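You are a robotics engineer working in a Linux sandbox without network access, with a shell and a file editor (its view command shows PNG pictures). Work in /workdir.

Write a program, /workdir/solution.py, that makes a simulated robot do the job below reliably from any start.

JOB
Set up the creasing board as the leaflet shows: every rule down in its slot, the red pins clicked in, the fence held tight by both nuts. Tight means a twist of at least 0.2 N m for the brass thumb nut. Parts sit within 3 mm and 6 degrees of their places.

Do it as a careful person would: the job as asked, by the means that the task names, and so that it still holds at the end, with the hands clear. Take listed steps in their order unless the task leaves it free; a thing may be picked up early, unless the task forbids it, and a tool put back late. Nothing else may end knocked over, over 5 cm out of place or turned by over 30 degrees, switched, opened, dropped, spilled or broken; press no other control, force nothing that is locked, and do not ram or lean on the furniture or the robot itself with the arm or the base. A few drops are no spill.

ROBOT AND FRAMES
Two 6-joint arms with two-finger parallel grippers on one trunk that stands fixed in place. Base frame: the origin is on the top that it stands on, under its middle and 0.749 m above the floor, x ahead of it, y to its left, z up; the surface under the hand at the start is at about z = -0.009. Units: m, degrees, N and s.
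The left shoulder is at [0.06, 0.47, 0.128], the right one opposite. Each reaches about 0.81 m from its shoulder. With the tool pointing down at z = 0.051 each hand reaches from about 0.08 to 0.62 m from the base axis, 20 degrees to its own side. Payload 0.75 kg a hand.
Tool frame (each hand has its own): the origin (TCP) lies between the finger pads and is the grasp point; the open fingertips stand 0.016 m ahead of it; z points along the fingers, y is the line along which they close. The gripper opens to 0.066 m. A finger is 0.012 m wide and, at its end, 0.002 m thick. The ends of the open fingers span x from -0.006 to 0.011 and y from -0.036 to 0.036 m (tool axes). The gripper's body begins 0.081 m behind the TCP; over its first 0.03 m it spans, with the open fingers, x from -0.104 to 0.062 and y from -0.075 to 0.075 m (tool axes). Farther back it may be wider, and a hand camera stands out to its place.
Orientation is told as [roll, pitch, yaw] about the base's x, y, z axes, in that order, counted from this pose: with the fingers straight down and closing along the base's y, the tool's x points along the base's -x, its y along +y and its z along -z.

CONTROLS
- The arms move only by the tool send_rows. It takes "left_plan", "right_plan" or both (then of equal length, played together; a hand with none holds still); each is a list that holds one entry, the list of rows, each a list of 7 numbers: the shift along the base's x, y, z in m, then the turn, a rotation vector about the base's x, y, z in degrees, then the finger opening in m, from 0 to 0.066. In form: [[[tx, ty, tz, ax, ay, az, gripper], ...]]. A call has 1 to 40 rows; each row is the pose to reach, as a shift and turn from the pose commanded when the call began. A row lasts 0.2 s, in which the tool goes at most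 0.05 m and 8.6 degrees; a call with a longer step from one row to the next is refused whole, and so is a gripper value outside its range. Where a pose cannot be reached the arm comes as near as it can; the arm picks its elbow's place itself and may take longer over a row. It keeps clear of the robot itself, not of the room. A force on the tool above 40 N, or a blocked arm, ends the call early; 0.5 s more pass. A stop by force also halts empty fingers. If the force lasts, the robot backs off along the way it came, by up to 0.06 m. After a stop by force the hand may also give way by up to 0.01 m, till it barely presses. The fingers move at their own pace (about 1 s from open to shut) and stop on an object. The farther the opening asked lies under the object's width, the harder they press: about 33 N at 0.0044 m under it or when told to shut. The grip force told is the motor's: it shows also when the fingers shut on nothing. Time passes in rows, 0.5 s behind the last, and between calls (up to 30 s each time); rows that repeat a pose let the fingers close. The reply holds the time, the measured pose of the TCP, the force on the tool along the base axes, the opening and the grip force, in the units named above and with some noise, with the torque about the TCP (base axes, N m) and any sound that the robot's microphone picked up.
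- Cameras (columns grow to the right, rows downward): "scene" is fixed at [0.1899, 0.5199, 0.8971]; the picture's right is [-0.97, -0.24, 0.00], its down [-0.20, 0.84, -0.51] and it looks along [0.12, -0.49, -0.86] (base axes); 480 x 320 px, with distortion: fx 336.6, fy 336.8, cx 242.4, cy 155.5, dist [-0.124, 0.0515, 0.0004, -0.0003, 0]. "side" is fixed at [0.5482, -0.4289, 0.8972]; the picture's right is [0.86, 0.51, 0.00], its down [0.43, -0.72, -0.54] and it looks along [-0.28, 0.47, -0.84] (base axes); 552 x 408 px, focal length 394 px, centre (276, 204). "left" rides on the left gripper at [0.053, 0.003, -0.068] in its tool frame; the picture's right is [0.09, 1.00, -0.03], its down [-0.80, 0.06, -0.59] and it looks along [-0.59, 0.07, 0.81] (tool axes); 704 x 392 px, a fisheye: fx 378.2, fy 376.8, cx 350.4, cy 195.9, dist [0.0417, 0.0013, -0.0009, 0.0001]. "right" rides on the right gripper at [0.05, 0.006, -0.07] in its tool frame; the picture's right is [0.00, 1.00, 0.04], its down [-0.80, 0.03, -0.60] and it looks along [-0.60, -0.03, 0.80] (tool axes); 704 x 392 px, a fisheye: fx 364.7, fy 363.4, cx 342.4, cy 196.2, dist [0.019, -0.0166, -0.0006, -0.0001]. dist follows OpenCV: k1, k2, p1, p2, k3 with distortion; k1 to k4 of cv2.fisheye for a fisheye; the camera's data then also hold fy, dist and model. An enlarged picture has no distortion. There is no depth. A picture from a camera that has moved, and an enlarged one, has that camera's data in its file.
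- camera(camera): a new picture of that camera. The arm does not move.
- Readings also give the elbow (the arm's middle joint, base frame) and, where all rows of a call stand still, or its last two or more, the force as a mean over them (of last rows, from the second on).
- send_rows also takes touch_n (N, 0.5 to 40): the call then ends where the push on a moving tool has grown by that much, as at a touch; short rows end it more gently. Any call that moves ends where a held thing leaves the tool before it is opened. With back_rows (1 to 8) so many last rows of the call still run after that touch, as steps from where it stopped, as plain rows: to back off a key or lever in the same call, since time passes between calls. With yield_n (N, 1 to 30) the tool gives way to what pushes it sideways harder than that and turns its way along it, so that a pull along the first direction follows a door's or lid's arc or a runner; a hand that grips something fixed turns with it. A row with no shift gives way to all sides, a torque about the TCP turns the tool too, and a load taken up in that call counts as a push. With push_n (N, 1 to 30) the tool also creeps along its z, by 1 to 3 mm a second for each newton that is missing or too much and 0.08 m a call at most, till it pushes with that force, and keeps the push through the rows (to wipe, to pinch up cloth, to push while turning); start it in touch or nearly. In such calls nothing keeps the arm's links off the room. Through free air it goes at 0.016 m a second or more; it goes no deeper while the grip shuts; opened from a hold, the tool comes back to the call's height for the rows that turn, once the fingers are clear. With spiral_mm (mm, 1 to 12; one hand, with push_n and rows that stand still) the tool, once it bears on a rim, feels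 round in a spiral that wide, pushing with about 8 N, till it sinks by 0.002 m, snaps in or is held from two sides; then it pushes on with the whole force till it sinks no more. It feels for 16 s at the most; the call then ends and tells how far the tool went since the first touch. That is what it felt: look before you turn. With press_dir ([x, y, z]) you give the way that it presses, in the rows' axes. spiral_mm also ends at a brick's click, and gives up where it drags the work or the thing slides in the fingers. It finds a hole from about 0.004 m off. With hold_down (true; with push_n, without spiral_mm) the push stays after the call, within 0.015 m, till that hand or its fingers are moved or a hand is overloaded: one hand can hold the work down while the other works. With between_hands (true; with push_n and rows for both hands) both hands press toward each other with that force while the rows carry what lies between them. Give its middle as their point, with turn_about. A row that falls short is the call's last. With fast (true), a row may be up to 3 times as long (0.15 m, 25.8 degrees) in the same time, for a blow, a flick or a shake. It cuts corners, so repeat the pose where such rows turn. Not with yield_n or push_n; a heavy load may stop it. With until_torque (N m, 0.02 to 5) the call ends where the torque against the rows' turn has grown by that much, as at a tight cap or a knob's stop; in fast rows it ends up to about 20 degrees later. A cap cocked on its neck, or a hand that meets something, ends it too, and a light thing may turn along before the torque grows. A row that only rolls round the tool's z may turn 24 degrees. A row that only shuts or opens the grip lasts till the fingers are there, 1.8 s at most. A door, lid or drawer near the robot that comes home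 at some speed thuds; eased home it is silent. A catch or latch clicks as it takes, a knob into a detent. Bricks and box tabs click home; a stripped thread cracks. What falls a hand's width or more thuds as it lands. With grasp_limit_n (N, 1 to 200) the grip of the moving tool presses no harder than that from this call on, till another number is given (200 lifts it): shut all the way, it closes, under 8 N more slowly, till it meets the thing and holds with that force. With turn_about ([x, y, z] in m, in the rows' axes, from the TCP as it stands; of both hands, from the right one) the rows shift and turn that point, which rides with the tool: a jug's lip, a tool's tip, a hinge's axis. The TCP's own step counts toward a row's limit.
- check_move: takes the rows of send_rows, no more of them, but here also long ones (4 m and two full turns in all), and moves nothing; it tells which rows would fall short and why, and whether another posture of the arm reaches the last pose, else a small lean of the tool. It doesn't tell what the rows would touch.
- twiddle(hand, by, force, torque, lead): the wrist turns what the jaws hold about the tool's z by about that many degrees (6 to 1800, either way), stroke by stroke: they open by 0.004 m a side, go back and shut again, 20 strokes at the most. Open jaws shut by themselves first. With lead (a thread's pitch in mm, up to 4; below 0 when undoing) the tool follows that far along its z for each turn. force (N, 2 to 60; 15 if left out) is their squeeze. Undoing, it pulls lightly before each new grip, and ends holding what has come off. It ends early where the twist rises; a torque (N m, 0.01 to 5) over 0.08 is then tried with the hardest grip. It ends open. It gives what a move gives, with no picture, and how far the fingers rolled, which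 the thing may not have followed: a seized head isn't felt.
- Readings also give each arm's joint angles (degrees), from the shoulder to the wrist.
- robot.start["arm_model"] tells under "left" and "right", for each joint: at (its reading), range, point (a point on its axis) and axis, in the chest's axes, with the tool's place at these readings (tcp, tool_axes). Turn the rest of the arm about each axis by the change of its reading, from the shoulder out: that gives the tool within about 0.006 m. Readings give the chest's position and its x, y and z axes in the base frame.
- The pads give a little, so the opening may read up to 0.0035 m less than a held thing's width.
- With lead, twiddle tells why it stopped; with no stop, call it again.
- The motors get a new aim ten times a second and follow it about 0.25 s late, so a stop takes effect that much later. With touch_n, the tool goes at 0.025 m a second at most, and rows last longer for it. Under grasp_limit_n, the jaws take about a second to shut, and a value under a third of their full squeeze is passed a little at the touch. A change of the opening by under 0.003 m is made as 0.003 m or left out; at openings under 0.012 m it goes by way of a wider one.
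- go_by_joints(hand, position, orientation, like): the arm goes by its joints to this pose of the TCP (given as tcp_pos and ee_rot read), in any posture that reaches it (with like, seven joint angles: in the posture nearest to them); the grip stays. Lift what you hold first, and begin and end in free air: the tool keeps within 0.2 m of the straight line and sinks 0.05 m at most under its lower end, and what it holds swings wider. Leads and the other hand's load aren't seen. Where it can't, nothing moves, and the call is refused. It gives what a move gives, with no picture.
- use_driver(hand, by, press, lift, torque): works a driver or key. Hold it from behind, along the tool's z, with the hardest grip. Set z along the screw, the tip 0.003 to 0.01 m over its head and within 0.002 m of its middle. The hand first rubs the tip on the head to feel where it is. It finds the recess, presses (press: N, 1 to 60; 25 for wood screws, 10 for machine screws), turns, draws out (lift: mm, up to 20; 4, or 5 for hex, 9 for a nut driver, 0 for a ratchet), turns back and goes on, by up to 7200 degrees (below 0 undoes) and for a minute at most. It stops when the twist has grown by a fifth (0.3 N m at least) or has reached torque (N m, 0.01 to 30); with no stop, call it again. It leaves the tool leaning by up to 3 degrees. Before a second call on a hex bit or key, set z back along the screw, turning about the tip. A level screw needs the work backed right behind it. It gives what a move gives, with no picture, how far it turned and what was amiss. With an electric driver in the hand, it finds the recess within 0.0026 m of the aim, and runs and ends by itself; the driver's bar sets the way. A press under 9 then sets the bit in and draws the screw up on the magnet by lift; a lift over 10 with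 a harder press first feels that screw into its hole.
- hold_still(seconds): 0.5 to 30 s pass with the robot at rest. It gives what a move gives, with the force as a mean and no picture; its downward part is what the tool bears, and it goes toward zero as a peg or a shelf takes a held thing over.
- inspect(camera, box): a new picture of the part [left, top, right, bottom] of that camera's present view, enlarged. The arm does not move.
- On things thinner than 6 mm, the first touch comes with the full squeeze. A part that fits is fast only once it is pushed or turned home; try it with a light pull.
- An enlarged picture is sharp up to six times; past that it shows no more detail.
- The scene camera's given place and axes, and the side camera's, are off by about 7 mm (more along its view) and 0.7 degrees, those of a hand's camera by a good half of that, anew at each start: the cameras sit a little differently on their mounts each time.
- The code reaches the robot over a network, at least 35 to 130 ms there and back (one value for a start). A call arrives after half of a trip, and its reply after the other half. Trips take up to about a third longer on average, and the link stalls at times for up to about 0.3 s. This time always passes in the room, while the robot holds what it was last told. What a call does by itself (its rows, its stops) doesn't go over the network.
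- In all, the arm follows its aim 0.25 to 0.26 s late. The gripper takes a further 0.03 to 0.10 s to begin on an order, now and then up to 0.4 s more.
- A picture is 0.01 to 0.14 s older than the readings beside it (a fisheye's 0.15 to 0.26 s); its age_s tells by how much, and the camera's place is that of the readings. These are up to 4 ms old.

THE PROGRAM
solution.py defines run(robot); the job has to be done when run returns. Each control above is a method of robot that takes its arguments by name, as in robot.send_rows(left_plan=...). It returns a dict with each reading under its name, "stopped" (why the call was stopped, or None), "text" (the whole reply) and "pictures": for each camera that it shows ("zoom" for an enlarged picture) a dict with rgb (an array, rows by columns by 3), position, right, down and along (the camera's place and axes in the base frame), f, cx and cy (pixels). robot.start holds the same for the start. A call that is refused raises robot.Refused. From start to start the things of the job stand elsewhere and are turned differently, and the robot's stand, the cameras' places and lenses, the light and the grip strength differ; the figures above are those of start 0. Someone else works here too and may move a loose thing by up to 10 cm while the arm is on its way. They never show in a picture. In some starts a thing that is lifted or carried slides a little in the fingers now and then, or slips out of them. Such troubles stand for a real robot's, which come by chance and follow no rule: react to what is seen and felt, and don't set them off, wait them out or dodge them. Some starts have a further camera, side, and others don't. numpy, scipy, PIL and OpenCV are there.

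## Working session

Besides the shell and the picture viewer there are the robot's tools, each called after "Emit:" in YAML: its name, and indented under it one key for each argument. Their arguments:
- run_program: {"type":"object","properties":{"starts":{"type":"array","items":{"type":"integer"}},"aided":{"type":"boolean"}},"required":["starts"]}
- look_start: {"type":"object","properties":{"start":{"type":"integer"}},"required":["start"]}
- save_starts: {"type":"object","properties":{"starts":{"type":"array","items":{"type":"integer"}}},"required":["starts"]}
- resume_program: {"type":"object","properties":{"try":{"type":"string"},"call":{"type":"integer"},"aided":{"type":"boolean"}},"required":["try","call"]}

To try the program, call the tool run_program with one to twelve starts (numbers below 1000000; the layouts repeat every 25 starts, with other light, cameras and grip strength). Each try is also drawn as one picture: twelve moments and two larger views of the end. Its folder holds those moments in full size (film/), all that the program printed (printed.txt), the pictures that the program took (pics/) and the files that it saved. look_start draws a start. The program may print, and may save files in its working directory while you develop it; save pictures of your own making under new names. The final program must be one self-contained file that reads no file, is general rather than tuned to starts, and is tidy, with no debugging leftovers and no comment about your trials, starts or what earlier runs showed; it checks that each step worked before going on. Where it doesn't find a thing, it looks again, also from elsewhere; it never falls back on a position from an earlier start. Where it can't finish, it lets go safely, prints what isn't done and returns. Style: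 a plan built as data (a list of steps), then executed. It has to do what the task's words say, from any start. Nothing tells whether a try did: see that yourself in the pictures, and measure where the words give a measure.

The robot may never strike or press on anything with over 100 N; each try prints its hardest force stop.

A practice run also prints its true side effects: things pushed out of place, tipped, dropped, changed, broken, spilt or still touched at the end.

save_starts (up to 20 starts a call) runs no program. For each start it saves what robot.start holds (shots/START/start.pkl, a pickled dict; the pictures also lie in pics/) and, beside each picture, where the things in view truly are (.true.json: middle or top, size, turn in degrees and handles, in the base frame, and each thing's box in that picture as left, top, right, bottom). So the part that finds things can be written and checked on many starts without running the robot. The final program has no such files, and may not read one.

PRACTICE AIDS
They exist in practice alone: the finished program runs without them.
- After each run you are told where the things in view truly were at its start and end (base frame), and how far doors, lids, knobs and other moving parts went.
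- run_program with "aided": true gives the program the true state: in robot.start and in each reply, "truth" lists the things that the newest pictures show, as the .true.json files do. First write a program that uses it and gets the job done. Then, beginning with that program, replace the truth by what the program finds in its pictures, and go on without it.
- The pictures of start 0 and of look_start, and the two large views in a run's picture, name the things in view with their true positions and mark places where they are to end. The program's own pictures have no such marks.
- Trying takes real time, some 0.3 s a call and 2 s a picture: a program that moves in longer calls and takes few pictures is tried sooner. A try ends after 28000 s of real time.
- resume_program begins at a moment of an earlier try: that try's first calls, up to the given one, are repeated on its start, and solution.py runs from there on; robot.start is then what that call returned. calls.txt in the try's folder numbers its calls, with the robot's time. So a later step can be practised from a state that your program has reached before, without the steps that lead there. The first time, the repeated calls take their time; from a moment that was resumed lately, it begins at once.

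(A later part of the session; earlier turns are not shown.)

```bash
cd /workdir && cat src/60_bench.py
```

```text
# --------------------------------------------------------------------------------------- the bench

CRUISE = 0.10
CLUTTER = 0.05
ARM_BASE = 0.128
LEAFLET_SLOPE = 1.9
LEAFLET_ZONE = grid((0.39, -0.6), (0.80, 0.7), 0.005)
SURVEY = [(0.27, 0.17, 0), (0.38, 0.20, 0), (0.24, 0.20, -165), (0.30, 0.36, 0),
          (0.30, 0.04, -80), (0.50, 0.33, 0), (0.12, 0.16, -90), (0.30, 0.40, 130)]
HAND_FLANKS = np.array([mm(0, y, z) for y, z in ((-42, 0), (42, 0), (-42, -90), (42, -90), (0, -200))])
FINGER_POINTS = corners(mm(-10, -30, -20), mm(10, 30, 10))
BODY_POINTS = np.vstack([corners(mm(x, -y, -150), mm(x, y, z)) for x, y, z in (
    (75, 22, -58), (55, 45, -70), (25, 75, -81), (-25, 75, -81), (-65, 45, -81), (-104, 25, -81), (-130, 25, -110))])


@dataclass(eq=False)
class Place:
    """Where a part sits in the board's frame.

    On its way down the part first meets the board at entry above that, and it stops at catch above
    that until it is clicked in or screwed down. Play is the share of the usual room that it has.
    """
    kind: Kind
    pose: np.ndarray
    entry: float = 0.0
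    catch: float = 0.0
    play: float = 1.0


RULE_PLACES = [Place(RULES[length], slot, 0.012) for length, slot in SLOTS]
HOLDER_PLACES = [Place(RULES[length], lifted(slot, 0.003)) for length, slot in HOLDER_SLOTS]
PIN_PLACES = [Place(PIN, shift(hole + 0.010 * Z), 0.010, 0.0055) for hole in PIN_HOLES]
FENCE_PLACE = Place(FENCE, shift(np.mean(STUDS, 0) + 0.009 * Z), STUD_HEIGHT, play=0.5)
NUT_PLACES = [Place(NUT, shift(stud + 0.025 * Z), STUD_HEIGHT - 0.018, 0.006) for stud in STUDS]


class NoView(Trouble):
    """There is no room for the hand to look at a place."""


class Bench:
    """What is known of the bench, with the means to move about over it and to look at it."""

    def __init__(self, robot):
        self.robot = robot
        self.arms = [Arm(robot, side) for side in ("left", "right")]
        self.board = Block("board", BOARD_HALF, SLOTS, board_edges)
        self.holder = Block("rule holder", HOLDER_HALF, HOLDER_SLOTS, holder_edges)
        self.holder_home = None
        self.table = 0.0
        self.leaflet_foot = np.ones(LEAFLET_ZONE.shape[1])
        self.stock, self.filled, self.fastened = list(HOLDER_PLACES), [], []
        self.lead, self.tried = None, []
        self.setbacks, self.troubled = 0, False

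    def begin_part(self):
        self.lead, self.tried = None, []
        for arm in self.arms:
            arm.sounds = ""

    def survey(self):
        """Calibrates the arms, and finds the board, the leaflet and the rule holder."""
        for arm in self.arms[::-1]:
            arm.park()
        self.board.pose = calibrate(self.arms)
        self.table = self.board.pose[2, 3] - BOARD_HEIGHT
        pictures = []
        for arm, y in zip(self.arms[::-1], (-0.12, 0.26)):
            self.travel(arm, hand([0.30, y, 0.26], 0, -18))
            pictures.append(arm.look())
            red, green, blue = self.bench_colour(pictures[-1])
            arm.balance[1] *= 1 + (BENCH_GREEN - excess(green, (red + blue) / 2)) / 48
        self.map_leaflet(pictures)
        self.locate(self.holder)
        self.orient_holder()
        note(balance=[a.balance for a in self.arms], holder_home=self.holder_home, holder=self.holder.pose)
        return True

    def bench_colour(self, picture):
        colours, seen = picture.read(cv2.blur(picture.rgb, (5, 5)), picture.project(grid((0.2, -0.5), (0.5, 0.6), 0.005) + self.table * Z))
        colours = colours[seen]
        greenness = excess(colours[:, 1], colours[:, 0])
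        return np.median(colours[greenness > np.percentile(greenness, 60)], 0)

    def orient_holder(self):
        """The holder's outline does not tell which way round it is; the long rule in its first slot does."""
        place = HOLDER_PLACES[0]
        for pose in (self.holder.pose, self.holder.pose @ turn(Z, 180)):
            slot = pose @ place.pose
            if fit_crest(self.stereo(slot, place.kind.radius), place.kind, slot) is not None:
                self.holder_home = self.holder.pose = pose
                return
        raise Trouble("the rule holder shows no long rule")

    def map_leaflet(self, pictures):
        """Finds, for each y, the x at which the foot of a standing leaflet begins."""
        paper, bare = np.zeros((2, *LEAFLET_ZONE.shape[:2]), bool)
        for picture in pictures:
            ground = chroma(*self.bench_colour(picture))[0, 0]
            found, seen = picture.read(picture.channel(chroma), picture.project(LEAFLET_ZONE + self.table * Z))
            loss = ground[0] - found[..., 0]
            bare |= seen & (loss < 2.5)
            paper |= seen & (loss > 2.5) & (found[..., 1] < ground[1] + 20)
        paper = ndimage.binary_opening(paper & ~bare, np.ones((2, 5)))
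        ahead = ndimage.uniform_filter(paper * 1.0, (21, 3), origin=(-10, 0))
        foot = np.where(paper & (ahead > 0.5), LEAFLET_ZONE[..., 0], 1.0).min(0)
        self.leaflet_foot = ndimage.minimum_filter(ndimage.grey_opening(foot, 37), 9)
        note(foot=self.leaflet_foot, stiction=[a.stiction for a in self.arms])

    def other(self, arm):
        return self.arms[arm is self.arms[0]]

    def beyond_leaflet(self, points):
        return points[..., 0] - np.interp(points[..., 1], LEAFLET_ZONE[0, :, 1], self.leaflet_foot)

    def room(self, arm, pose):
        """How far the hand at this pose keeps from the leaflet, the robot itself and what lies about."""
        load = arm.load.kind.at(arm.load.pose) if arm.load else []
        points = apply(pose, np.vstack([BODY_POINTS, FINGER_POINTS, *load]))
        heights = points[:, 2] - self.table
        trunk = norm((points[:, :2] * [1, arm.mirror]).clip(0), axis=1) - np.where(heights < 0.115, 0.062, 0.04)
        leaflet = (heights - LEAFLET_SLOPE * self.beyond_leaflet(points)) / np.hypot(1, LEAFLET_SLOPE)
        base = norm((apply(pose, HAND_FLANKS) - arm.chain.shoulder)[:, :2], axis=1) - ARM_BASE + 0.09 * HAND_FLANKS[:, 2]
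        return min(trunk.min(), leaflet.min(), heights[:len(BODY_POINTS)].min() - CLUTTER + 0.02,
                   base.min() + 1.2 * max(0, pose[2, 3] - 0.07))

    def travel(self, arm, goal, alone=True):
        """Takes the hand to the goal over everything on the bench and round the leaflet and the trunk."""
        if alone:
            self.park(self.other(arm))
        start, end = arm.joints, arm.joints_for(goal)
        here, there = arm.pose[:3, 3], goal[:3, 3]
        legs = int(max(norm((there - here)[:2]) / 0.1, abs(end - start).max() / 25) + 0.85)
        refuge = np.array([0.24, 0.18 * arm.mirror, max(here[2], there[2], 0.2)])
        way = []
        for share in np.linspace(0, 1, legs + 1) if legs else ():
            pose = arm.tool_at(start + share * (end - start))
            pose[:3, 3] = np.maximum(here + share * (there - here), [-1, -1, self.table + CRUISE])
            for _ in range(30):
                if arm.reaches(pose, -4) and self.room(arm, pose) > 0.02:
                    way.append(pose)
                    break
                pose[:3, 3] += 0.006 * unit(refuge - pose[:3, 3])
        arm.move(*way, goal)

    def park(self, arm):
        if not arm.parked:
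            self.travel(arm, hand(PARKING * [1, arm.mirror, 1], -20 * arm.mirror, 5), alone=False)
            arm.park()

    def vantage(self, arm, target, distance, sidestep=0 * X):
        """A pose from which, and from a sidestep to either side of which, the camera sees the target.

        After a setback it looks from another side.
        """
        bearing, liked = heading(target - arm.chain.shoulder), (0, 90, -90)[self.setbacks % 3]
        options = [(abs(lean) + abs(yaw - liked) / 6, hand(target, bearing + yaw, lean) @ shift([-0.025, 0, -distance]))
                   for yaw in range(-150, 151, 30) for lean in (0, -8, 8, -16, 16, -24, 24, -32, 32, -40)]
        for _, pose in sorted(options, key=first):
            ends = [shift(side * sidestep) @ pose for side in (-1, 1)]
            if all(arm.reaches(end, 2) and self.room(arm, end) > 0.025 for end in ends):
                return pose
        raise NoView(f"the {arm.side} camera cannot get a view")

    def nearest_arm(self, point):
        """The arm to look at a point with; one that is already out is preferred."""
        return min(self.arms, key=lambda arm: max(norm(point - arm.chain.shoulder), 0.62) + 0.01 * arm.parked)

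    def look_from(self, arm, pose, target=None, size=None):
        if not arm.load and arm.opening < OPEN:
            arm.grip(OPEN)
        self.travel(arm, pose)
        return arm.look(target, size)

    def stereo(self, pose, radius):
        """Two pictures of what lies within the radius of a pose, from either side of its x axis."""
        point, sidestep = pose[:3, 3], 0.045 * turn(Z, heading(pose[:3, 0]))[:3, 1]
        arm = self.nearest_arm(point)
        middle = self.vantage(arm, point, 0.09 + radius, sidestep)
        return [self.look_from(arm, shift(side * sidestep) @ middle, point, 0.04 + 1.4 * radius) for side in (-1, 1)]

    def wide_views(self, arm):
        """Pictures of the whole bench, one at a time, beginning with this arm's side."""
        for arm in (arm, self.other(arm)):
            for x, y, yaw in SURVEY:
                pose = hand([x, y * arm.mirror, 0.26], yaw * arm.mirror, 5)
                if arm.reaches(pose) and self.room(arm, pose) > 0.025:
                    yield self.look_from(arm, pose)

    def fit_block(self, block, picture, guess, leeway, reaches):
        if block is self.board:
            solids = [solid for place in self.filled for solid in place.kind.at(guess @ place.pose)]
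        else:
            solids = [self.board.top()]
        return fit_edges([picture.without(solids)], woodiness, block.edges, guess, leeway, reaches)

    def track(self, block, picture):
        """Brings a block's pose up to date from a picture; false if it is no longer about there."""
        fit = self.fit_block(block, picture, block.pose, spread(3, 0.3, 0.05, 1), (12, 7, 4, 2.5))
        if block is self.holder and fit.support < 0.85 and self.rediscover(block, picture):
            return True
        dbg('track', block.name, fit.matched, fit.support, six(difference(fit.pose, block.pose)))
        if fit.support < 0.7 or fit.matched < 15:
            return False
        block.pose = flat(fit.pose[:3, 3], heading(fit.pose[:3, 0]))
        note(**{block.name.split()[-1]: block.pose})
        return True

    def rediscover(self, block, picture):
        height = self.table + (BOARD_HEIGHT if block is self.board else HOLDER_HEIGHT)
        guess = match_wooden(picture.without([] if block is self.board else [self.board.top()]), height, block.half, block.slots)
        if block.pose is not None and guess[:3, 0] @ block.pose[:3, 0] < 0:
            guess = guess @ turn(Z, 180)
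        fit = self.fit_block(block, picture, guess, spread(10, 0.3, 0.05, 4), (18, 12, 8, 5, 3, 2.5))
        dbg('rediscover', block.name, fit.matched, fit.support, fit.pose[:3, 3] * 1000, heading(fit.pose[:3, 0]))
        if fit.support < 0.65 or fit.matched < 35:
            return False
        block.pose = flat(fit.pose[:3, 3], heading(fit.pose[:3, 0]))
        return True

    def locate(self, block, arm=None):
        """Looks where the block is now: first where it was, then all over the bench."""
        wide_views, radius = self.wide_views(arm or self.arms[0]), norm(block.half)
        for _ in range(4):
            if block.pose is not None:
                middle = block.pose[:3, 3]
                viewer = arm or self.nearest_arm(middle)
                picture = self.look_from(viewer, self.vantage(viewer, middle, 1.1 * radius), middle, radius + 0.04)
                if self.track(block, picture):
                    return
                if self.rediscover(block, picture):
                    continue
            if not any(self.rediscover(block, picture) for picture in wide_views):
                break
        raise Trouble(f"the {block.name} is not to be found")

    def height_over(self, place, pose):
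        """How far a part at this pose stands over its seat; infinite if it is not at the place at all."""
        seat, points = self.board.pose @ place.pose, np.vstack(place.kind.solids)
        local = max((inv(seat) @ pose @ symmetry for symmetry in place.kind.symmetries), key=np.trace)
        gaps = apply(local, points) - points
        return gaps[:, 2].max() if norm(gaps[:, :2], axis=1).max() < 0.006 else np.inf

    def remember(self, pose):
        """Keeps where the part in work was last, counted from the board, which may get shifted."""
        self.lead = inv(self.board.pose) @ pose


# ----------------------------------------------------------------------------------- finding parts

def at_rest(bench, kind, pose):
    """Takes the small errors out of the pose of a part that lies or stands on a level surface."""
    axes = np.vstack([np.eye(3), -np.eye(3)] + [symmetry[:3, 1] for symmetry in kind.symmetries])
    up = max(axes @ pose[:3, :3].T, key=lambda axis: axis[2])
    level = twist(np.r_[0, 0, 0, np.degrees(np.cross(up, Z))]) @ pose
    level[:3, 3] = pose[:3, 3]
    if abs(np.vstack(kind.at(level)) - np.vstack(kind.at(pose))).max() > 0.002:
        return pose
    gap = kind.gap_below(level, bench.table)
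    return lifted(level, -gap) if -0.003 < gap < 0.002 else level


def is_installed(bench, kind, eye, ray):
    """Whether a line of sight meets a part of this kind that is in its place already."""
    return any(norm(np.cross((bench.board.pose @ place.pose)[:3, 3] - eye, ray)) < 0.012
               for place in bench.filled if place.kind is kind)


def base_distance(bench, pose):
    return min(norm((pose[:3, 3] - arm.chain.shoulder)[:2]) for arm in bench.arms)


def leads(bench, picture, kind):
    """The rough poses at which a wide picture shows something of the part's colour and size."""
    def on_bench(pixel):
        ray = picture.ray(pixel)
        return picture.eye + ray * (bench.table + 0.012 - picture.eye[2]) / min(ray[2], -0.01)

    mask = np.uint8((picture.channel(kind.shade) > 1.2 * kind.least_shade) & (picture.hidden == 0))
    outlines, _ = cv2.findContours(cv2.morphologyEx(mask, cv2.MORPH_OPEN, np.ones((3, 3))), cv2.RETR_EXTERNAL, cv2.CHAIN_APPROX_NONE)
    found = []
    for outline in outlines:
        along, middle = cv2.fitLine(outline, cv2.DIST_L2, 0, 0.01, 0.01).reshape(2, 2)
        ray, point = picture.ray(middle), on_bench(middle)
        pose = flat(point, heading(on_bench(middle + along) - point))
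        within_reach = 0.11 < base_distance(bench, pose) < 0.75 and bench.beyond_leaflet(point) < 0.03
        if ray[2] > -0.5 or not within_reach or is_installed(bench, kind, picture.eye, ray):
            continue
        expected = np.count_nonzero(picture.silhouette(np.vstack(kind.at(pose @ kind.rests[0]))))
        misfit = abs(np.log((cv2.contourArea(outline) + len(outline) / 2) / (expected + 1)))
        if misfit < 0.9:
            found.append((misfit, pose))
    dbg('leads', kind.name, [(round(float(m), 2), p[:3, 3] * 1000) for m, p in found])
    return [pose for _, pose in sorted(found, key=first)]


def slots(block, places, kind):
    return [block.pose @ place.pose for place in places if place.kind is kind]


def free_slots(bench, kind):
    return slots(bench.board, [place for place in RULE_PLACES if place not in bench.filled], kind)


def identify(bench, kind, lead):
    """Looks closely at a lead, and gives the pose of the loose part there with the pictures, or None."""
    point = lead[:3, 3]
    if kind.period < 180:
        lead = flat(point, heading(point - bench.nearest_arm(point).chain.shoulder))
    try:
        pictures = bench.stereo(lead, kind.radius)
    except NoView:
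        return None
    for slot in free_slots(bench, kind) + slots(bench.holder, HOLDER_PLACES, kind):
        pose = fit_crest(pictures, kind, slot) if norm(slot[:3, 3] - point) < 0.025 else None
        if pose is not None:
            return pose, []
    pose = pose_from_stereo(pictures, kind, point, bench.table)
    if pose is None or is_installed(bench, kind, pose[:3, 3], Z):
        return None
    bench.remember(pose)
    return at_rest(bench, kind, pose), pictures


def whereabouts(bench, kind):
    """The leads to follow for a loose part: where it was last, in the holder, and all over the bench."""
    arm, stock = bench.arms[1], []
    if bench.lead is not None:
        bench.locate(bench.board)
        lead, bench.lead = bench.board.pose @ bench.lead, None
        yield lead
        arm = bench.nearest_arm(lead[:3, 3])
    if kind in RULES.values():
        bench.locate(bench.holder)
        stock = sorted(slots(bench.holder, bench.stock, kind), key=lambda slot: base_distance(bench, slot))
        if len(stock) >= len(free_slots(bench, kind)):
            yield from stock
        yield from slots(bench.holder, [place for place in HOLDER_PLACES if place not in bench.stock], kind)
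        yield from free_slots(bench, kind)
    refuted = []
    for picture in bench.wide_views(arm):
        for lead in leads(bench, picture, kind):
            if sum(norm(lead[:3, 3] - point) < 0.02 for point in refuted) < 2:
                yield lead
                refuted.append(lead[:3, 3])
    yield from stock


def find(bench, kind):
    """The pose of a part of this kind that is not yet done with, and pictures of its surroundings."""
    for lead in whereabouts(bench, kind):
        sighting = identify(bench, kind, lead)
        if sighting:
            return sighting
    raise Trouble(f"no loose {kind.name} is to be seen")
```

```bash
cd /workdir && cat src/70_handling.py
```

```text
# ---------------------------------------------------------------------------------- choosing holds

# Where on the board a part can wait for the other hand or for a better hold; rules and pins lie there.
FREE_SPOTS = [flat(mm(x, y, 0), yaw) for x, y, yaw in ((0, -20, 0), (0, 66, 0), (0, -98, 0), (-106, -20, 90), (106, -20, 90))]
STOPOVERS = (RULE_PLACES
             + [Place(kind, lifted(spot, MM) @ ON_SIDE) for kind in RULES.values() for spot in FREE_SPOTS]
             + [Place(PIN, lifted(spot, height) @ turn(Z, yaw) @ turn(Y, lean))
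                for spot in FREE_SPOTS for yaw in (-90, 90) for height, lean in ((0.015, 40), (0.007, 90))]
             + [Place(FENCE, shift(mm(0, y, 21))) for y in (-94, -40, 0)]
             + [Place(NUT, lifted(spot, 0.007)) for spot in FREE_SPOTS])
STOPOVER_COST = 24
HANDOVER_COST = 30
HOVER = 0.035
NO_WAY = (np.inf, None)


@dataclass(eq=False)
class Load:
    """A part in a hand: where it is to go, the hold that was meant, and its pose in the tool frame."""
    target: Place
    hold: Hold
    pose: np.ndarray

    @property
    def kind(self):
        return self.target.kind


def opening_for(hold):
    return max(hold.width + (0.010 if hold.takes else 0.014), 0.02)


def awkwardness(bench, arm, tool, rise=HOVER):
    """A cost, about in degrees of lean, of coming straight down to this tool pose."""
    lean = 180 - tilt(tool)
    if lean > 42 or not arm.reaches(lifted(tool, rise), -2):
        return np.inf
    joints, room = arm.joints_for(tool), bench.room(arm, tool)
    if room < 0 or abs(joints[5]) > 162 or not arm.reaches(tool):
        return np.inf
    return lean + 0.02 * abs(joints[5]) + max(0, 55 - joints[2]) + 1500 * max(0, 0.02 - room)


def crowding(pictures, kind, pose):
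    """Makes a function that tells how much of the fingers' way down no picture shows to be free."""
    maps = []
    for picture in pictures:
        hues = cv2.GaussianBlur(picture.channel(chroma), (0, 0), 2)
        own = np.any([picture.silhouette(solid, 5) for solid in kind.at(pose)], 0)
        near = np.any([picture.silhouette(solid, 50) for solid in kind.at(pose)], 0) & ~own
        maps.append(np.float32(own | (norm(hues - np.median(hues[near], 0), axis=2) < 10)))
    finger = np.array([corners(mm(-4 - 0.36 * h, 0, 15.5 - h), mm(11 + 0.2 * h, 4 + 0.44 * h, 15.5 - h)) for h in (3, 12, 25, 45)])

    def cost(tool, opening):
        points = apply(tool, np.hstack([(finger + opening / 2 * Y) * [1, side, 1] for side in (-1, 1)]))
        free = [np.multiply(*picture.read(image, picture.project(points))) for picture, image in zip(pictures, maps)]
        return (1 - np.max(free, 0)).mean(1) @ [120, 70, 40, 25] if free else 0.0

    return cost


def grasps(bench, kind, pose, pictures=()):
    """For each arm and hold that can get at a part: the cost, and the best of the part's equal poses."""
    def cost(arm, hold, tool):
        awkward = awkwardness(bench, arm, tool)
        if awkward == np.inf:
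            return awkward
        scraping = max(0, floor - apply(tool, np.vstack(finger_solids(opening_for(hold))))[:, 2].min())
        failures = sum(norm(difference(tool, other) / spread(15, 15, 12, 12)) < 1 for other in bench.tried)
        return hold.cost + awkward / 2 + crowded(tool, opening_for(hold)) + 10 * scraping / MM + 10 * failures

    crowded, floor = crowding(pictures, kind, pose), np.vstack(kind.at(pose))[:, 2].min()
    poses = [pose @ symmetry for symmetry in kind.symmetries]
    options = [(*min(((cost(arm, hold, pose @ hold.tool), pose) for pose in poses), key=first), arm, hold)
               for arm in bench.arms for hold in kind.holds]
    return [option for option in options if option[0] < np.inf]


def best_seat(bench, arm, hold, place):
    """The cost of setting a part that is held so in a place, and the best of its equal poses there."""
    poses = [bench.board.pose @ place.pose @ symmetry for symmetry in place.kind.symmetries]
    return min(((awkwardness(bench, arm, pose @ hold.tool, place.entry + HOVER), pose) for pose in poses), key=first)


def delivery_costs(bench):
    """Makes a function that tells the cost of bringing a held part to a place, with any handovers."""
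    @cache
    def cost(arm, hold, place):
        direct = best_seat(bench, arm, hold, place)[0]
        if direct < np.inf or not hold.takes:
            return direct
        return HANDOVER_COST + min(cost(bench.other(arm), take, place) for take in hold.takes)

    return cost


def next_leg(bench, place, pose, pictures):
    """The part's pose, the arm and the hold to take it by, and its target: its place or a stopover."""
    def cheapest(options, target):
        legs = [(cost + delivery(arm, hold, target), (pose, arm, hold, target)) for cost, pose, arm, hold in options]
        return min(legs, key=first, default=NO_WAY)

    kind, delivery = place.kind, delivery_costs(bench)
    options = grasps(bench, kind, pose, pictures)
    best = cheapest(options, place)
    for stopover in STOPOVERS:
        if stopover.kind is kind and stopover not in [place, *bench.filled] and best[0] > STOPOVER_COST:
            cost, leg = cheapest(options, stopover)
            if cost + STOPOVER_COST < best[0]:
                onward, _ = cheapest(grasps(bench, kind, bench.board.pose @ stopover.pose), place)
                best = min(best, (cost + STOPOVER_COST + onward, leg), key=first)
    if best[0] == np.inf:
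        raise Trouble(f"no hand can get at the {kind.name}")
    dbg('leg', best[0], best[1][1].side, kind.holds.index(best[1][2]), 'place' if best[1][3] is place else best[1][3].pose[:3, 3] * 1000)
    return best[1]


# ---------------------------------------------------------------------------------------- handling

HOLDER_LEEWAY = 0.043
WEDGED = 16.0
MISSES = [mm(x, y, 0) for x, y in ((0, 0), (0, 0), (1.6, 0), (-1.6, 0), (3.2, 0), (-3.2, 0),
                                   (0, 1.2), (0, -1.2), (0, 2.2), (0, -2.2), (4.8, 0), (-4.8, 0))]


def is_standing_rule(kind, hold):
    """Seen from above, such a rule shows no more than its top edge."""
    return kind in RULES.values() and not hold.takes


def grips(arm, hold):
    return max(hold.width - 0.0035, 0.0003) < arm.width < hold.width + 0.0015


def close_on(arm, kind, pose, hold):
    """Shuts the fingers on a part, which squares it up between them, and gives its pose in the tool frame."""
    arm.grip(0.0)
    offset = untwist(inv(arm.pose) @ pose @ hold.tool)
    dbg('close', arm.width * 1000, six(offset))
    if not grips(arm, hold):
        raise Trouble(f"the fingers did not get the {kind.name}")
    return twist(offset * [1, 0, 1, 0, 1, 0]) @ inv(hold.tool)


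def second_look(arm, kind, pose, hold):
    """The part's pose as the hand that hovers over it sees it."""
    pictures = [arm.look(pose[:3, 3], kind.radius + 0.04)]
    if is_standing_rule(kind, hold):
        there = fit_crest(pictures, kind, pose if pose[2, 2] > 0 else pose @ ON_HEAD) is not None
    else:
        up = abs(pose[2, :3])
        fit = fit_part(pictures, kind, pose, np.r_[MM * (1.2 - up), np.degrees(0.0007 / kind.radius) * (0.1 + up)])
        note(hover=kind.name, pose=pose, fit=fit.pose, support=fit.support)
        dbg('hover', fit.matched, fit.support, six(difference(fit.pose, pose)))
        there, pose = fit.support > 0.45, fit.pose
    if not there:
        raise Trouble(f"the {kind.name} is no longer where it was")
    return pose


def take_hold(bench, arm, kind, pose, hold):
    """Comes down on a part, with narrower fingers if they are held up, and gives its pose in their grip."""
    arm.opening = opening_for(hold)
    bench.travel(arm, lifted(pose @ hold.tool, HOVER))
    pose = second_look(arm, kind, pose, hold)
    if arm.lower(pose @ hold.tool, 0.018) > MM:
        arm.relax()
        arm.grip(hold.width + 0.004)
        if arm.creep(pose @ hold.tool) > 0.0045:
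            raise Trouble(f"the fingers do not get down beside the {kind.name}")
    return close_on(arm, kind, pose, hold)


def holder_slide(bench):
    """The least slide of the holder after which the rules in it are clear of the arm's own base."""
    def cost(slide):
        moved = shift(slide) @ bench.holder.pose
        outline = apply(moved, holder_edges(Z)[:, :3])
        room = min(bench.board.distance(outline) - 0.006, -bench.beyond_leaflet(outline).max() - 0.01,
                   HOLDER_LEEWAY - norm(difference(moved, bench.holder_home)[:3]))
        lack = ARM_BASE + 0.06 - min(base_distance(bench, moved @ place.pose) for place in bench.stock)
        return np.inf if slide.any() and room < 0 else norm(slide) + 4 * max(0, lack)

    return min(0.004 * grid((-11, -11), (12, 12), 1).reshape(-1, 3), key=cost)


def pick(bench, place, pose, pictures):
    """Lifts a part for its next leg. A rule first draws its holder along if the other rules need that."""
    pose, arm, hold, target = next_leg(bench, place, pose, pictures)
    bench.tried.append(pose @ hold.tool)
    arm.load = Load(target, hold, take_hold(bench, arm, place.kind, pose, hold))
    count = len(bench.stock)
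    bench.stock = [slot for slot in bench.stock if slot.kind is not place.kind or hold.takes
                   or norm(difference(bench.holder.pose @ slot.pose, pose)[:3]) > 0.02]
    note(stock=[HOLDER_PLACES.index(p) for p in bench.stock])
    if 0 < len(bench.stock) < count:
        slide = holder_slide(bench)
        dbg('slide', slide * 1000) if slide.any() else 0  #dev
        arm.creep(shift(slide) @ arm.pose, unit(slide), push=30)
        bench.holder.pose = shift(slide) @ bench.holder.pose
    draw_out(arm)


def release(arm):
    """Lets the arm go slack, opens the fingers and lifts them off."""
    arm.load = None
    arm.relax()
    arm.grip(min(arm.width + 0.013, OPEN))
    arm.move(lifted(arm.pose, 0.025), pace=0.008)


def see_load(arm):
    """Feels whether the part is still in the fingers, and looks how it sits in them now."""
    load = arm.load
    if not grips(arm, load.hold):
        raise Trouble(f"the {load.kind.name} has slipped")
    expected, closing = arm.pose @ load.pose, abs(load.pose[1, :3])
    if is_standing_rule(load.kind, load.hold):
        arm.look(expected[:3, 3], load.kind.radius + 0.025); note(load=load.kind.name, pose=expected)  #dev
        return
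    leeway = np.r_[MM * (2.2 - 2 * closing), 0.7 + 3 * closing]
    fit = fit_part([arm.look(expected[:3, 3], load.kind.radius + 0.025)], load.kind, expected, leeway)
    note(load=load.kind.name, pose=expected, fit=fit.pose, support=fit.support)
    dbg('load', arm.width * 1000, fit.matched, fit.support, six(untwist(inv(expected) @ fit.pose)))
    if fit.support > 0.5:
        load.pose = inv(arm.pose) @ fit.pose


def draw_out(arm):
    """Lifts the held part straight up. If it is wedged, it is tipped back past level and pulled again."""
    start = arm.pose
    for _ in range(3):
        arm.move(lifted(start, 0.022), pace=0.005, free=False)
        if -arm.force[2] < WEDGED:
            return
        dbg('WEDGED', arm.force)
        arm.move(start, pace=0.005, free=False)
        see_load(arm)
        _, _, axis, middle = (arm.pose @ arm.load.pose)[:3].T
        tip = shift(middle) @ twist(np.r_[0.002 * Z, np.degrees(np.cross(axis, Z) * axis[2])]) @ shift(-middle)
        start = tip @ arm.pose
        arm.move(tip @ start, pace=0.001, free=False)
    release(arm)
    raise Trouble("the part is wedged")


def meeting(bench, giver):
    """Where the part is to be held out, and the other hand's hold. The two hands meet in a V."""
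    taker, load, delivery = bench.other(giver), giver.load, delivery_costs(bench)
    best = NO_WAY
    for take in load.hold.takes:
        cost = delivery(taker, take, load.target)
        giving, taking = load.hold.tool[:3, 2], take.tool[:3, 2]
        vee = np.eye(4)
        vee[:3, :3] = unit(np.array([giving - taking, np.cross(giving, taking), -giving - taking]))
        for bearing in range(30, 151, 15) if cost < best[0] else ():
            part = flat([0.25, 0, bench.table + 0.14], bearing * taker.mirror) @ vee
            offer = part @ inv(load.pose)
            poses = [(arm, pose @ shift(back * Z)) for arm, pose in ((giver, offer), (taker, part @ take.tool)) for back in (0, -0.07)]
            margin = min(arm.margin(pose) for arm, pose in poses)
            if margin > 5 and min(bench.room(arm, pose) for arm, pose in poses) > 0.02:
                best = min(best, (cost + max(0, 25 - margin), (offer, take)), key=first)
    if best[1] is None:
        put_down(bench, giver)
        raise Trouble("the hands cannot meet")
    return best[1]


def hand_over(bench, giver):
    """Passes the part to the other hand, which takes it from another side."""
    taker, load = bench.other(giver), giver.load
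    offer, take = meeting(bench, giver)
    bench.travel(giver, offer)
    see_load(giver)
    pose = giver.pose @ load.pose
    taker.opening = opening_for(take)
    bench.travel(taker, pose @ take.tool @ shift(-0.07 * Z), alone=False)
    picture = taker.look(pose[:3, 3], load.kind.radius + 0.03)
    picture = picture.without([apply(giver.pose, solid) for solid in finger_solids(giver.width)], 6)
    fit = fit_part([picture], load.kind, pose, spread(1.5, 0.5, 1, 0.5))
    note(offered=load.kind.name, pose=pose, fit=fit.pose, support=fit.support)
    dbg('offered', fit.matched, fit.support, six(untwist(inv(pose) @ fit.pose)))
    pose = fit.pose if fit.support > 0.45 else pose
    grasp = pose @ take.tool
    taker.move(grasp @ shift(-0.028 * Z), pace=0.012)
    if taker.creep(grasp, grasp[:3, 2], push=22) > 0.003:
        raise Trouble("the taking hand was held up")
    taker.load, giver.load = Load(load.target, take, close_on(taker, load.kind, pose, take)), None
    giver.grip(opening_for(load.hold))
    giver.move(giver.pose @ shift(-0.02 * Z), giver.pose @ shift(-0.07 * Z), pace=0.012)
    return taker


def insert(bench, arm):
    """Lowers the held part onto its target, a little aside each time, until it has entered."""
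    load, place = arm.load, arm.load.target
    target = inv(bench.board.pose) @ best_seat(bench, arm, load.hold, place)[1]

    def hover():
        bench.travel(arm, lifted(bench.board.pose @ target @ inv(load.pose), place.entry + HOVER))

    for attempt, miss in enumerate(MISSES):
        hover()
        see_load(arm)
        if not bench.track(bench.board, arm.look().without(load.kind.at(arm.pose @ load.pose), 8)):
            bench.locate(bench.board, arm)
            hover()
        seat = bench.board.pose @ target @ shift(place.play * miss) @ inv(load.pose)
        left = arm.lower(lifted(seat, -0.004), place.entry + 0.016) - 0.004
        dbg('INSERT', load.kind.name, attempt, left * 1000)
        depth_known = attempt < 6 and not place.catch
        if left < 0.004 or (left < (place.entry + max(place.catch, 0.005)) / 2 and not depth_known):
            return True
        draw_out(arm)
    return False


def put_down(bench, arm):
    """Lays the held part on the middle of the board."""
    pose = bench.vantage(arm, apply(bench.board.pose, mm(0, -20, 0)), 0.08)
    bench.travel(arm, pose)
    arm.creep(lifted(pose, -0.07))
    bench.remember(arm.pose @ arm.load.pose)
    release(arm)


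def deliver(bench, arm):
    """Brings the held part to its target and lets it go."""
    target = arm.load.target
    while arm.load.hold.takes and best_seat(bench, arm, arm.load.hold, target)[0] == np.inf:
        arm = hand_over(bench, arm)
    if not insert(bench, arm):
        put_down(bench, arm)
        raise Trouble(f"the {target.kind.name} does not go into its place")
    bench.lead = target.pose
    bench.tried.clear()
    release(arm)


def recover(bench):
    """Frees the hands after a trouble. A part that is still held as meant is kept for two more tries."""
    for arm in sorted(bench.arms, key=lambda arm: arm.load is not None):
        if arm.parked:
            continue
        arm.relax()
        if arm.load and arm.width < 0.0004:
            lost, arm.load = arm.pose @ arm.load.pose, None
            bench.remember(lifted(lost, bench.table + 0.015 - lost[2, 3]))
        if not arm.load:
            arm.grip(max(arm.opening, min(arm.width + 0.013, OPEN)))
        back = arm.pose @ shift(-0.05 * Z)
        if arm.reaches(back, -4):
            arm.move(back, pace=0.008)
        if arm.load and not (grips(arm, arm.load.hold) and bench.setbacks % 3):
            put_down(bench, arm)
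        bench.park(arm)


# --------------------------------------------------------------------------------------- fastening

PITCH = 0.001
# By so much the fingers are pressed apart when they ride up on the corners of a nut that no longer turns.
RIDE_UP = 0.00035
# Torques about the tool's axis in N m, as read: the wrist's friction adds up to a tenth.
SNUG, TIGHT, FIRM = 0.17, 0.32, 0.40


def click_in(bench, place, pose):
    """Presses on a pin's head with the shut fingertips, ever harder, until it is heard to snap in."""
    options = [(*best_seat(bench, arm, hold, place), arm, hold) for arm in bench.arms for hold in PIN.holds]
    _, seat, arm, hold = min(options, key=first)
    beyond = lifted(seat @ hold.tool, 0.007)
    arm.opening = 0.0
    bench.travel(arm, lifted(beyond, place.catch + HOVER))
    arm.lower(beyond, place.catch + 0.014)
    for push in range(10, 35, 3):
        if any("snap" in arm.sounds for arm in bench.arms):
            break
        arm.creep(beyond, push=push, stride=0.002)
    arm.creep(beyond, stride=0.002)
    dbg('CLICK', [a.sounds for a in bench.arms], push)
    arm.relax()
    arm.move(lifted(arm.pose, 0.025), pace=0.008)


def best_stroke(bench, pose, snug):
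    """The nut's pose to begin at, the arm, the hold and the sweep of the handiest clockwise stroke.

    A loose nut asks for a long stroke, a snug one for an upright hand.
    """
    best = NO_WAY
    poses = [pose @ turn(Z, -angle) for angle in range(0, 360, 15)]
    for arm, hold in itertools.product(bench.arms, NUT.holds):
        costs, lean = [awkwardness(bench, arm, pose @ hold.tool) for pose in poses], 180 - tilt(hold.tool)
        for begin, steps in itertools.product(range(0, len(poses), 2), range(2, 21)):
            cost = np.roll(costs, -begin)[:steps + 1].max() + (lean if snug else 180 / steps) + 3 * arm.parked
            best = min(best, (cost, (poses[begin], arm, hold, 15 * steps)), key=first)
    if best[1] is None:
        raise Trouble("no hand can turn the thumb nut")
    return best[1]


def screwed(pose, centre, angle):
    """A pose after a clockwise turn down the thread."""
    return flat(centre - angle / 360 * PITCH * Z, -angle) @ shift(-centre) @ pose


def felt_twist(arm):
    return -arm.torque @ arm.chain.forward(arm.joints)[:3, 2]


def run_down(arm, centre, sweep, slack):
    """Turns the gripped nut, feeling it once the slack is used up. Tells how far, and whether it came snug."""
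    begin, width, angle, snug = arm.pose, arm.width, 0.0, False
    while angle < sweep and not snug:
        end = min(max(slack, angle + 15), sweep)
        angles = np.linspace(end, angle, int((end - angle) // 30) + 1, endpoint=False)[::-1]
        arm.move(*(screwed(begin, centre, angle) for angle in angles), free=False)
        angle, snug = end, felt_twist(arm) > SNUG or arm.width > width + RIDE_UP
        dbg('   turn', angle, felt_twist(arm), arm.width * 1000) if snug else 0  #dev
    return angle, snug


def wring(arm, centre):
    """Turns the gripped nut bit by bit until it is firm or the fingers slip, and tells the twist that it bore."""
    width, twists = arm.width, [0.0, 0.0]
    while len(twists) < 15 and min(twists[-2:]) < FIRM and arm.width < width + RIDE_UP:
        arm.nudge(difference(screwed(arm.pose, centre, 3 if twists[-1] < TIGHT else 1.5), arm.pose))
        twists.append(felt_twist(arm))
        dbg('   wring', twists[-1], arm.width * 1000, arm.aim - arm.joints, arm.force)
    return np.minimum(twists[1:], twists[:-1]).max()


def screw_tight(bench, place, pose):
    """Runs a nut down its stud, stroke by stroke, and wrings it until it has been felt to be tight at two grips."""
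    slack, snug, proofs = (bench.height_over(place, pose) - 0.0018) / PITCH * 360, False, 0
    for _ in range(60):
        pose, arm, hold, sweep = best_stroke(bench, flat(pose[:3, 3], heading(pose[:3, 0])), snug)
        grip = take_hold(bench, arm, NUT, pose, hold)
        centre = (arm.pose @ grip)[:3, 3]
        if snug:
            borne = wring(arm, centre)
            snug, proofs = borne > SNUG, proofs + (borne > TIGHT)
        else:
            turned, snug = run_down(arm, centre, sweep, slack)
            slack -= turned
        pose = arm.pose @ grip
        dbg('stroke', arm.side, NUT.holds.index(hold), sweep, slack, snug, proofs, (pose - bench.board.pose @ place.pose)[:3, 3] * 1000, arm.force)
        release(arm)
        if proofs == 2:
            return
    raise Trouble("the thumb nut does not come tight")
```

```bash
cd /workdir && cat src/90_plan.py; cat exp/drop.py; cat tools/dev.py; cat tools/rp.py; cat tools/ed.py; cat tools/offline.py
```

```text
# ---------------------------------------------------------------------------------------- the plan

ROUNDS = 16
SEATED = 0.0025


@dataclass
class Step:
    """A step of the leaflet: the places to fill and, if it takes more than setting down, how."""
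    name: str
    places: list
    fasten: object = None


PLAN = [
    Step("the long rules down in their slots", RULE_PLACES[:2]),
    Step("the medium rules down in their slots", RULE_PLACES[2:4]),
    Step("the short rules down in their slots", RULE_PLACES[4:]),
    Step("the red pins clicked in", PIN_PLACES, click_in),
    Step("the fence on its studs", [FENCE_PLACE]),
    Step("both thumb nuts tight", NUT_PLACES, screw_tight),
]


def advance(bench, step, place):
    """Looks where the part is and does the next thing with it. True once it is seen to be home and fast."""
    if not any(arm.load for arm in bench.arms):
        pose, pictures = find(bench, place.kind)
        height = bench.height_over(place, pose)
        dbg('height', place.kind.name, height * 1000)
        if height < SEATED and (step.fasten is None or place in bench.fastened):
            return True
        if step.fasten and height < place.catch + SEATED:
            step.fasten(bench, place, pose)
            bench.fastened.append(place)
            return False
        pick(bench, place, pose, pictures)
    deliver(bench, next(arm for arm in bench.arms if arm.load))
    return False


def persist(bench, action, *arguments):
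    """Repeats an action until it reports that it is through, freeing the hands after each trouble."""
    bench.setbacks = 0
    for _ in range(ROUNDS):
        try:
            if bench.troubled:
                recover(bench)
            bench.troubled = False
            if action(bench, *arguments):
                return True
        except (Trouble, bench.robot.Refused) as trouble:
            dbg('TROUBLE', trouble)
            print(f"Setback: {trouble}")
            bench.setbacks, bench.troubled = bench.setbacks + 1, True
    return False


def carry_out(bench, step):
    """Fills a step's places, the one farthest from the holder first, so that the nearer serve as stopovers."""
    def nearness(place):
        return -norm(difference(bench.board.pose @ place.pose, bench.holder.pose)[:3])

    for place in sorted(step.places, key=nearness):
        dbg('STEP', place.kind.name)
        bench.begin_part()
        if not persist(bench, advance, step, place):
            return False
        bench.filled.append(place)
        note(filled=[(RULE_PLACES + PIN_PLACES + [FENCE_PLACE] + NUT_PLACES).index(p) for p in bench.filled])
    return True


def clear_hands(bench):
    for arm in bench.arms:
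        if arm.load:
            put_down(bench, arm)
        bench.park(arm)
    return True


def run(robot):
    bench, undone = Bench(robot), list(PLAN)
    if persist(bench, Bench.survey):
        while undone and carry_out(bench, undone[0]):
            undone.pop(0)
    persist(bench, clear_hands)
    print("Not done: " + "; ".join(step.name for step in undone) if undone else "The creasing board is set up.")
_send = Arm.send
_D = dict(pending=False)
def _dropping_send(self, aims, **options):
    rng = _D.get('rng')
    if _D['pending'] and self.load and len(aims) > 7 and rng.random() < (0.5 if self.load.hold.takes else 1):
        _D['pending'] = False
        k = int(rng.integers(1, len(aims) - 3))
        _send(self, aims[:k])
        self.opening = max(self.width + 0.006, 0.012)
        dbg('DROP', self.load.kind.name, (self.pose @ self.load.pose)[:3, 3] * 1000)
        _send(self, aims[k:k + 3])
        self.grip(0.0)
        lost, self.load = self.pose @ self.load.pose, self.load
        raise Stopped("dropped")
    _send(self, aims, **options)
Arm.send = _dropping_send
def _zooms(arm, tag):
    load = arm.load
    if load.kind in RULES.values() and load.hold.takes:
        pose = arm.pose @ load.pose
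        x = np.clip(apply(inv(load.pose), arm.bracket()[:3, 3])[0] * 0.6 + load.hold.tool[0, 3] * 0.4, -load.kind.half[0] + 0.017, load.kind.half[0] - 0.017)
        arm.look(apply(pose, x * X), 0.021)
        note(bevel=tag, pose=pose, x=x, kind=load.kind.name)
_see_load = see_load
def see_load(arm):
    _see_load(arm)
    _zooms(arm, 'held')
_hand_over = hand_over
def hand_over(bench, giver):
    if giver.load.kind in RULES.values():
        see_load(giver)
    return _hand_over(bench, giver)
def experiment(robot):
    global ROUNDS
    ROUNDS = 9
    _D['rng'] = rng = np.random.default_rng(int(abs(robot.start['left_tcp_pos'][0] + robot.start['right_tcp_pos'][2]) * 1e4))
    bench = Bench(robot)
    persist(bench, Bench.survey)
    for step in PLAN:
        for place in sorted(step.places, key=lambda place: -norm(difference(bench.board.pose @ place.pose, bench.holder.pose)[:3])):
            dbg('STEP', place.kind.name)
            bench.begin_part()
            _D['pending'] = rng.random() < (0.6 if place.kind in RULES.values() else 0.9)
            if place.kind is NUT:
                step = Step('', [], lambda *a: bench.__setattr__('stop', True))
                ok = persist(bench, lambda *a: advance(*a) or place in bench.fastened, step, place)
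            else:
                ok = persist(bench, advance, step, place)
            if not ok:
                dbg('FAILED', place.kind.name)
                _print('FAILED', place.kind.name)
                continue
            bench.filled.append(place)
            note(filled=[(RULE_PLACES + PIN_PLACES + [FENCE_PLACE] + NUT_PLACES).index(p) for p in bench.filled])
    persist(bench, clear_hands)
import builtins
_print = builtins.print
def print(*a):
    if not str(a[0]).startswith('Setback'): _print(*a)


# ---- development recorder
import pickle as _pickle, traceback as _tb
class Rec:
    def __init__(s, robot):
        s.r = robot; s.Refused = robot.Refused; s.start = robot.start; s.n = 0; s.log = [('start', {}, robot.start)]
    def __getattr__(s, name):
        def f(**k):
            s.n += 1
            try: r = getattr(s.r, name)(**k)
            except s.Refused as e:
                s.log.append((name, k, dict(refused=str(e)))); dbg('REFUSED', name, e); raise
            c = dict(r); c['pictures'] = {n: {a: b for a, b in p.items() if a != 'rgb'} for n, p in (r.get('pictures') or {}).items()}
            s.log.append((name, k, c))
            extra = {a: b for a, b in r.items() if a not in s.start and a != 'truth' and 'joints allow' not in a and 'mean force' not in a and 'stop' not in a and b is not None}
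            if extra and name not in ('inspect', 'camera'): dbg('   !', str(extra)[:300])
            if r.get('stopped'): dbg('   STOP', r['stopped'])
            return r
        return f
_REC = None; _LINES = []; _NOTES = []
np.set_printoptions(precision=2, suppress=True, linewidth=200)
def dbg(*a):
    line = '%4d ' % (_REC.n if _REC else 0) + ' '.join('%.2f' % x if isinstance(x, float) else str(x) for x in a); _LINES.append(line)
    if globals().get('ECHO'): print(line)
def note(**k): _NOTES.append(dict(k, n=_REC.n if _REC else 0))
def six(v): return np.r_[v[:3] * 1000, v[3:]]
_run = globals().get('experiment') or run
def run(robot):
    global _REC
    _REC = Rec(robot); t0 = time.process_time()
    try: _run(_REC)
    except Exception:
        dbg(_tb.format_exc()); print(_tb.format_exc()[-600:])
    finally:
        dbg('cpu', time.process_time() - t0)
        if not globals().get('ECHO'):
            _pickle.dump(_REC.log, open('log.pkl', 'wb')); _pickle.dump(_NOTES, open('notes.pkl', 'wb')); open('dbg.txt', 'w').write('\n'.join(_LINES) + '\n')
"""from rp import * : loads src/* into this namespace; Replay(run) fake robot"""
import sys,glob,pickle,os
sys.path.insert(0,'/workdir'); sys.path.insert(0,'/workdir/tools')
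if os.path.exists('/workdir/v/a.png'): os.remove('/workdir/v/a.png')
from build import source
from m import mont,plot
ECHO=True
_s=source(os.environ.get('EXP')).replace("_run = globals().get('experiment') or run","_run = globals().get('experiment') or globals().get('run')"); open('/tmp/sol.py','w').write(_s)
exec(compile(_s,'/tmp/sol.py','exec'))
def rdir(r): return r if os.path.isdir(r) else sorted(glob.glob(f'/workdir/runs/*{r}'))[-1]
def img(r,n):
    return cv2.imread(picmap(r)[n])[:,:,::-1].copy()
import functools
@functools.cache
def picmap(r):
    fs=sorted((f for f in glob.glob(f'{rdir(r)}/pics/*.png') if '/000_' not in f),key=lambda f:int(os.path.basename(f).split('_')[0]))
    ns=[i for i,l in enumerate(log(r)) if i and l[2].get('pictures')]
    return dict(zip(ns,fs[-len(ns):]))
@functools.cache
def log(r): return pickle.load(open(rdir(r)+'/log.pkl','rb'))
def notes(r): return pickle.load(open(rdir(r)+'/notes.pkl','rb'))
class End(BaseException): pass
class Replay:
    class Refused(Exception): pass
    def __init__(s,r): s.d=rdir(r); s.log=log(r); s.start=s.log[0][2]; s.n=0
    def __getattr__(s,name):
        def f(**k):
            s.n+=1
            if s.n>=len(s.log) or s.log[s.n][0]!=name: raise End(f'replay ends at {s.n}: {name}')
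            r=dict(s.log[s.n][2])
            if 'refused' in r: raise s.Refused(r['refused'])
            r['pictures']={n:dict(p,rgb=img(s.d,s.n)) for n,p in r['pictures'].items()}
            return r
        return f
time.sleep=lambda s:None
def u8(a): return np.ascontiguousarray(np.clip(a,0,255).astype(np.uint8))
def gray(a,lo=None,hi=None):
    a=np.asarray(a,float); lo=a.min() if lo is None else lo; hi=a.max() if hi is None else hi
    return np.repeat(u8((a-lo)/(hi-lo+1e-9)*255)[...,None],3,2)
def dots(im,uv,col=(255,0,255),r=1):
    for p in np.reshape(uv,(-1,2)):
        if abs(p).max()<5000: cv2.circle(im,(int(round(p[0]*16)),int(round(p[1]*16))),int(r*16),col,-1,cv2.LINE_AA,4)
    return im
def up(a): return np.ascontiguousarray(a[::-1,::-1])
class Run:
    """calibrated access to the pictures of a run"""
    def __init__(s,r,cal=None):
        s.r=r; s.L=log(r); s.R=Replay(r); s.N=notes(r); c=[n for n in notes(cal or r) if 'errors' in n][-1]
        if cal: s.R.start=log(cal)[0][2]
        s.A={h:Arm(s.R,h) for h in('left','right')}; s.board=c['board']; s.n0=0 if cal else c['n']; s.table=s.board[2,3]-0.018
        for a,e in zip(s.A.values(),c['errors']): a.errors=e; a.finger_margin=3
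        for a,b in zip(s.A.values(),([n['balance'] for n in s.N if 'balance' in n] or [[np.ones(3),np.ones(3)]])[-1]): a.balance=b
        s.pics=[n for n in picmap(r) if n>s.n0]
    def at(s,n):
        while 'left_tcp_pos' not in s.L[n][2]: n-=1
        for a in s.A.values(): a.read(s.L[n][2])
    def pic(s,n):
        s.at(n); s.R.n=n-1; s.arm=s.A[s.L[n][1]['camera']]; return s.arm.look()
def crop(p,P,half,size=260,pts=None,im=None):
    """crop round world point P, half in metres; pts: world points to mark"""
    c=p.project(P); k=size/2/(half*p.focal/apply(inv(p.pose),P)[2]); M=np.array([[k,0,size/2-k*c[0]],[0,k,size/2-k*c[1]]])
    o=cv2.warpAffine(u8(p.rgb) if im is None else im,M,(size,size),flags=cv2.INTER_CUBIC)
    if pts is not None: dots(o,(p.project(pts)-c)*k+size/2)
    return o
def moves(r):
    """(n, side, q before, q after, aim rows) for every send_rows, from the log alone"""
    L=log(r); A={h:Arm(Replay(r),h) for h in('left','right')}; C={}; out=[]
    for n,(name,k,rep) in enumerate(L):
        if 'left_tcp_pos' not in rep: continue
        for h,a in A.items():
            q0=a.joints; a.read(rep)
            if name=='go_by_joints' and k['hand']==h: o=k['orientation']; C[h]=hand(k['position'],o[2],o[1],o[0])
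            elif name=='send_rows' and h+'_plan' in k and h in C:
                aims=[a.chain.inverse(C[h])]
                for row in k[h+'_plan'][0]:
                    P=twist(np.r_[0,0,0,row[3:6]])@C[h]; P[:3,3]=C[h][:3,3]+row[:3]; aims.append(a.chain.inverse(P))
                C[h]=P
                if rep['stopped'] or len(k)>1 and set(k)-{h+'_plan','grasp_limit_n'}: del C[h]
                else: out.append((n,h,q0,a.joints,np.array(aims)))
            elif name=='twiddle' and k['hand']==h: C.pop(h,0)
    return out
def edit(p):
    global s,path
    import glob
    path=glob.glob(f'/workdir/src/{p}*')[0] if '/' not in p else p; s=open(path).read()
def rep(a,b):
    global s
    assert s.count(a)==1,(s.count(a),a)
    s=s.replace(a,b); open(path,'w').write(s)
"""offline.py starts..: planner on the true layouts"""
import sys; sys.path.insert(0,'/workdir/tools')
import rp
from rp import *
from tr import truth
rp.ECHO=False
def make(i):
    T=truth(i); S=pickle.load(open(f'/workdir/shots/{i}/start.pkl','rb')); b=Bench(type('R',(),dict(start=S)))
    B=[t for t in T if t['name']=='creasing board']
    if not B: return None,T
    b.table=B[0]['foot_top_z'][0]; b.board.pose=flat([*B[0]['centre'][:2],b.table+0.018],B[0]['yaw'])
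    return b,T
def route(b,place,pose):
    s=''
    for _ in range(4):
        try: g,arm,hold,target=next_leg(b,place,pose,[])
        except Trouble as e: return s+'FAIL'
        s+=f'{arm.side[0]}{rp._LINES[-1].split()[2][:-3]}'
        while hold.takes and best_seat(b,arm,hold,target)[0]==np.inf:
            arm.load=Load(target,hold,inv(hold.tool))
            try: o,hold=meeting(b,arm)
            except Exception: return s+'NOMEET'
            finally: arm.load=None
            arm=b.other(arm); s+='h'
        if target is place: return s
        pose=b.board.pose@target.pose; s+='>'
        if place.kind is PIN and tilt(pose)<60: pose=lifted(pose@turn(Y,50),-0.008)
    return s+'LOOP'
if __name__=='__main__':
  for i in map(int,sys.argv[1:]):
    b,T=make(i); t0=time.time()
    if b is None: print(i,'no board'); continue
    out=[]
    for name,places in (('long creasing rule',RULE_PLACES[:2]),('medium creasing rule',RULE_PLACES[2:4]),('short creasing rule',RULE_PLACES[4:]),('red side pin',PIN_PLACES),('blue fence bar',[FENCE_PLACE]),('brass thumb nut',NUT_PLACES)):
        things=[t for t in T if t['name']==name]; H=[t for t in T if 'rule' in t['name']]; hc=np.mean([t['centre'] for t in H],0) if H else mm(300,350,0)
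        for place,t in zip(sorted(places,key=lambda p:-norm((b.board.pose@p.pose)[:3,3]-hc)),things):
            P=flat(t['centre'],t['yaw'])@turn(X,90 if t['tilt']==90 else 0)
            d=base_distance(b,P)
            if d<0.186: P=shift((0.186-d)*unit((P[:3,3]-b.arms[0].chain.shoulder)*[1,1,0]))@P
            out.append(route(b,place,P))
            if place.kind is NUT:
                _,a,h,sw=best_stroke(b,b.board.pose@place.pose,False); out[-1]+=f'[{a.side[0]}{LEANS[NUT.holds.index(h)]}:{sw}]'
            b.filled.append(place)
        out.append('|')
    print(i,' '.join(out),round(time.time()-t0),flush=True)
```

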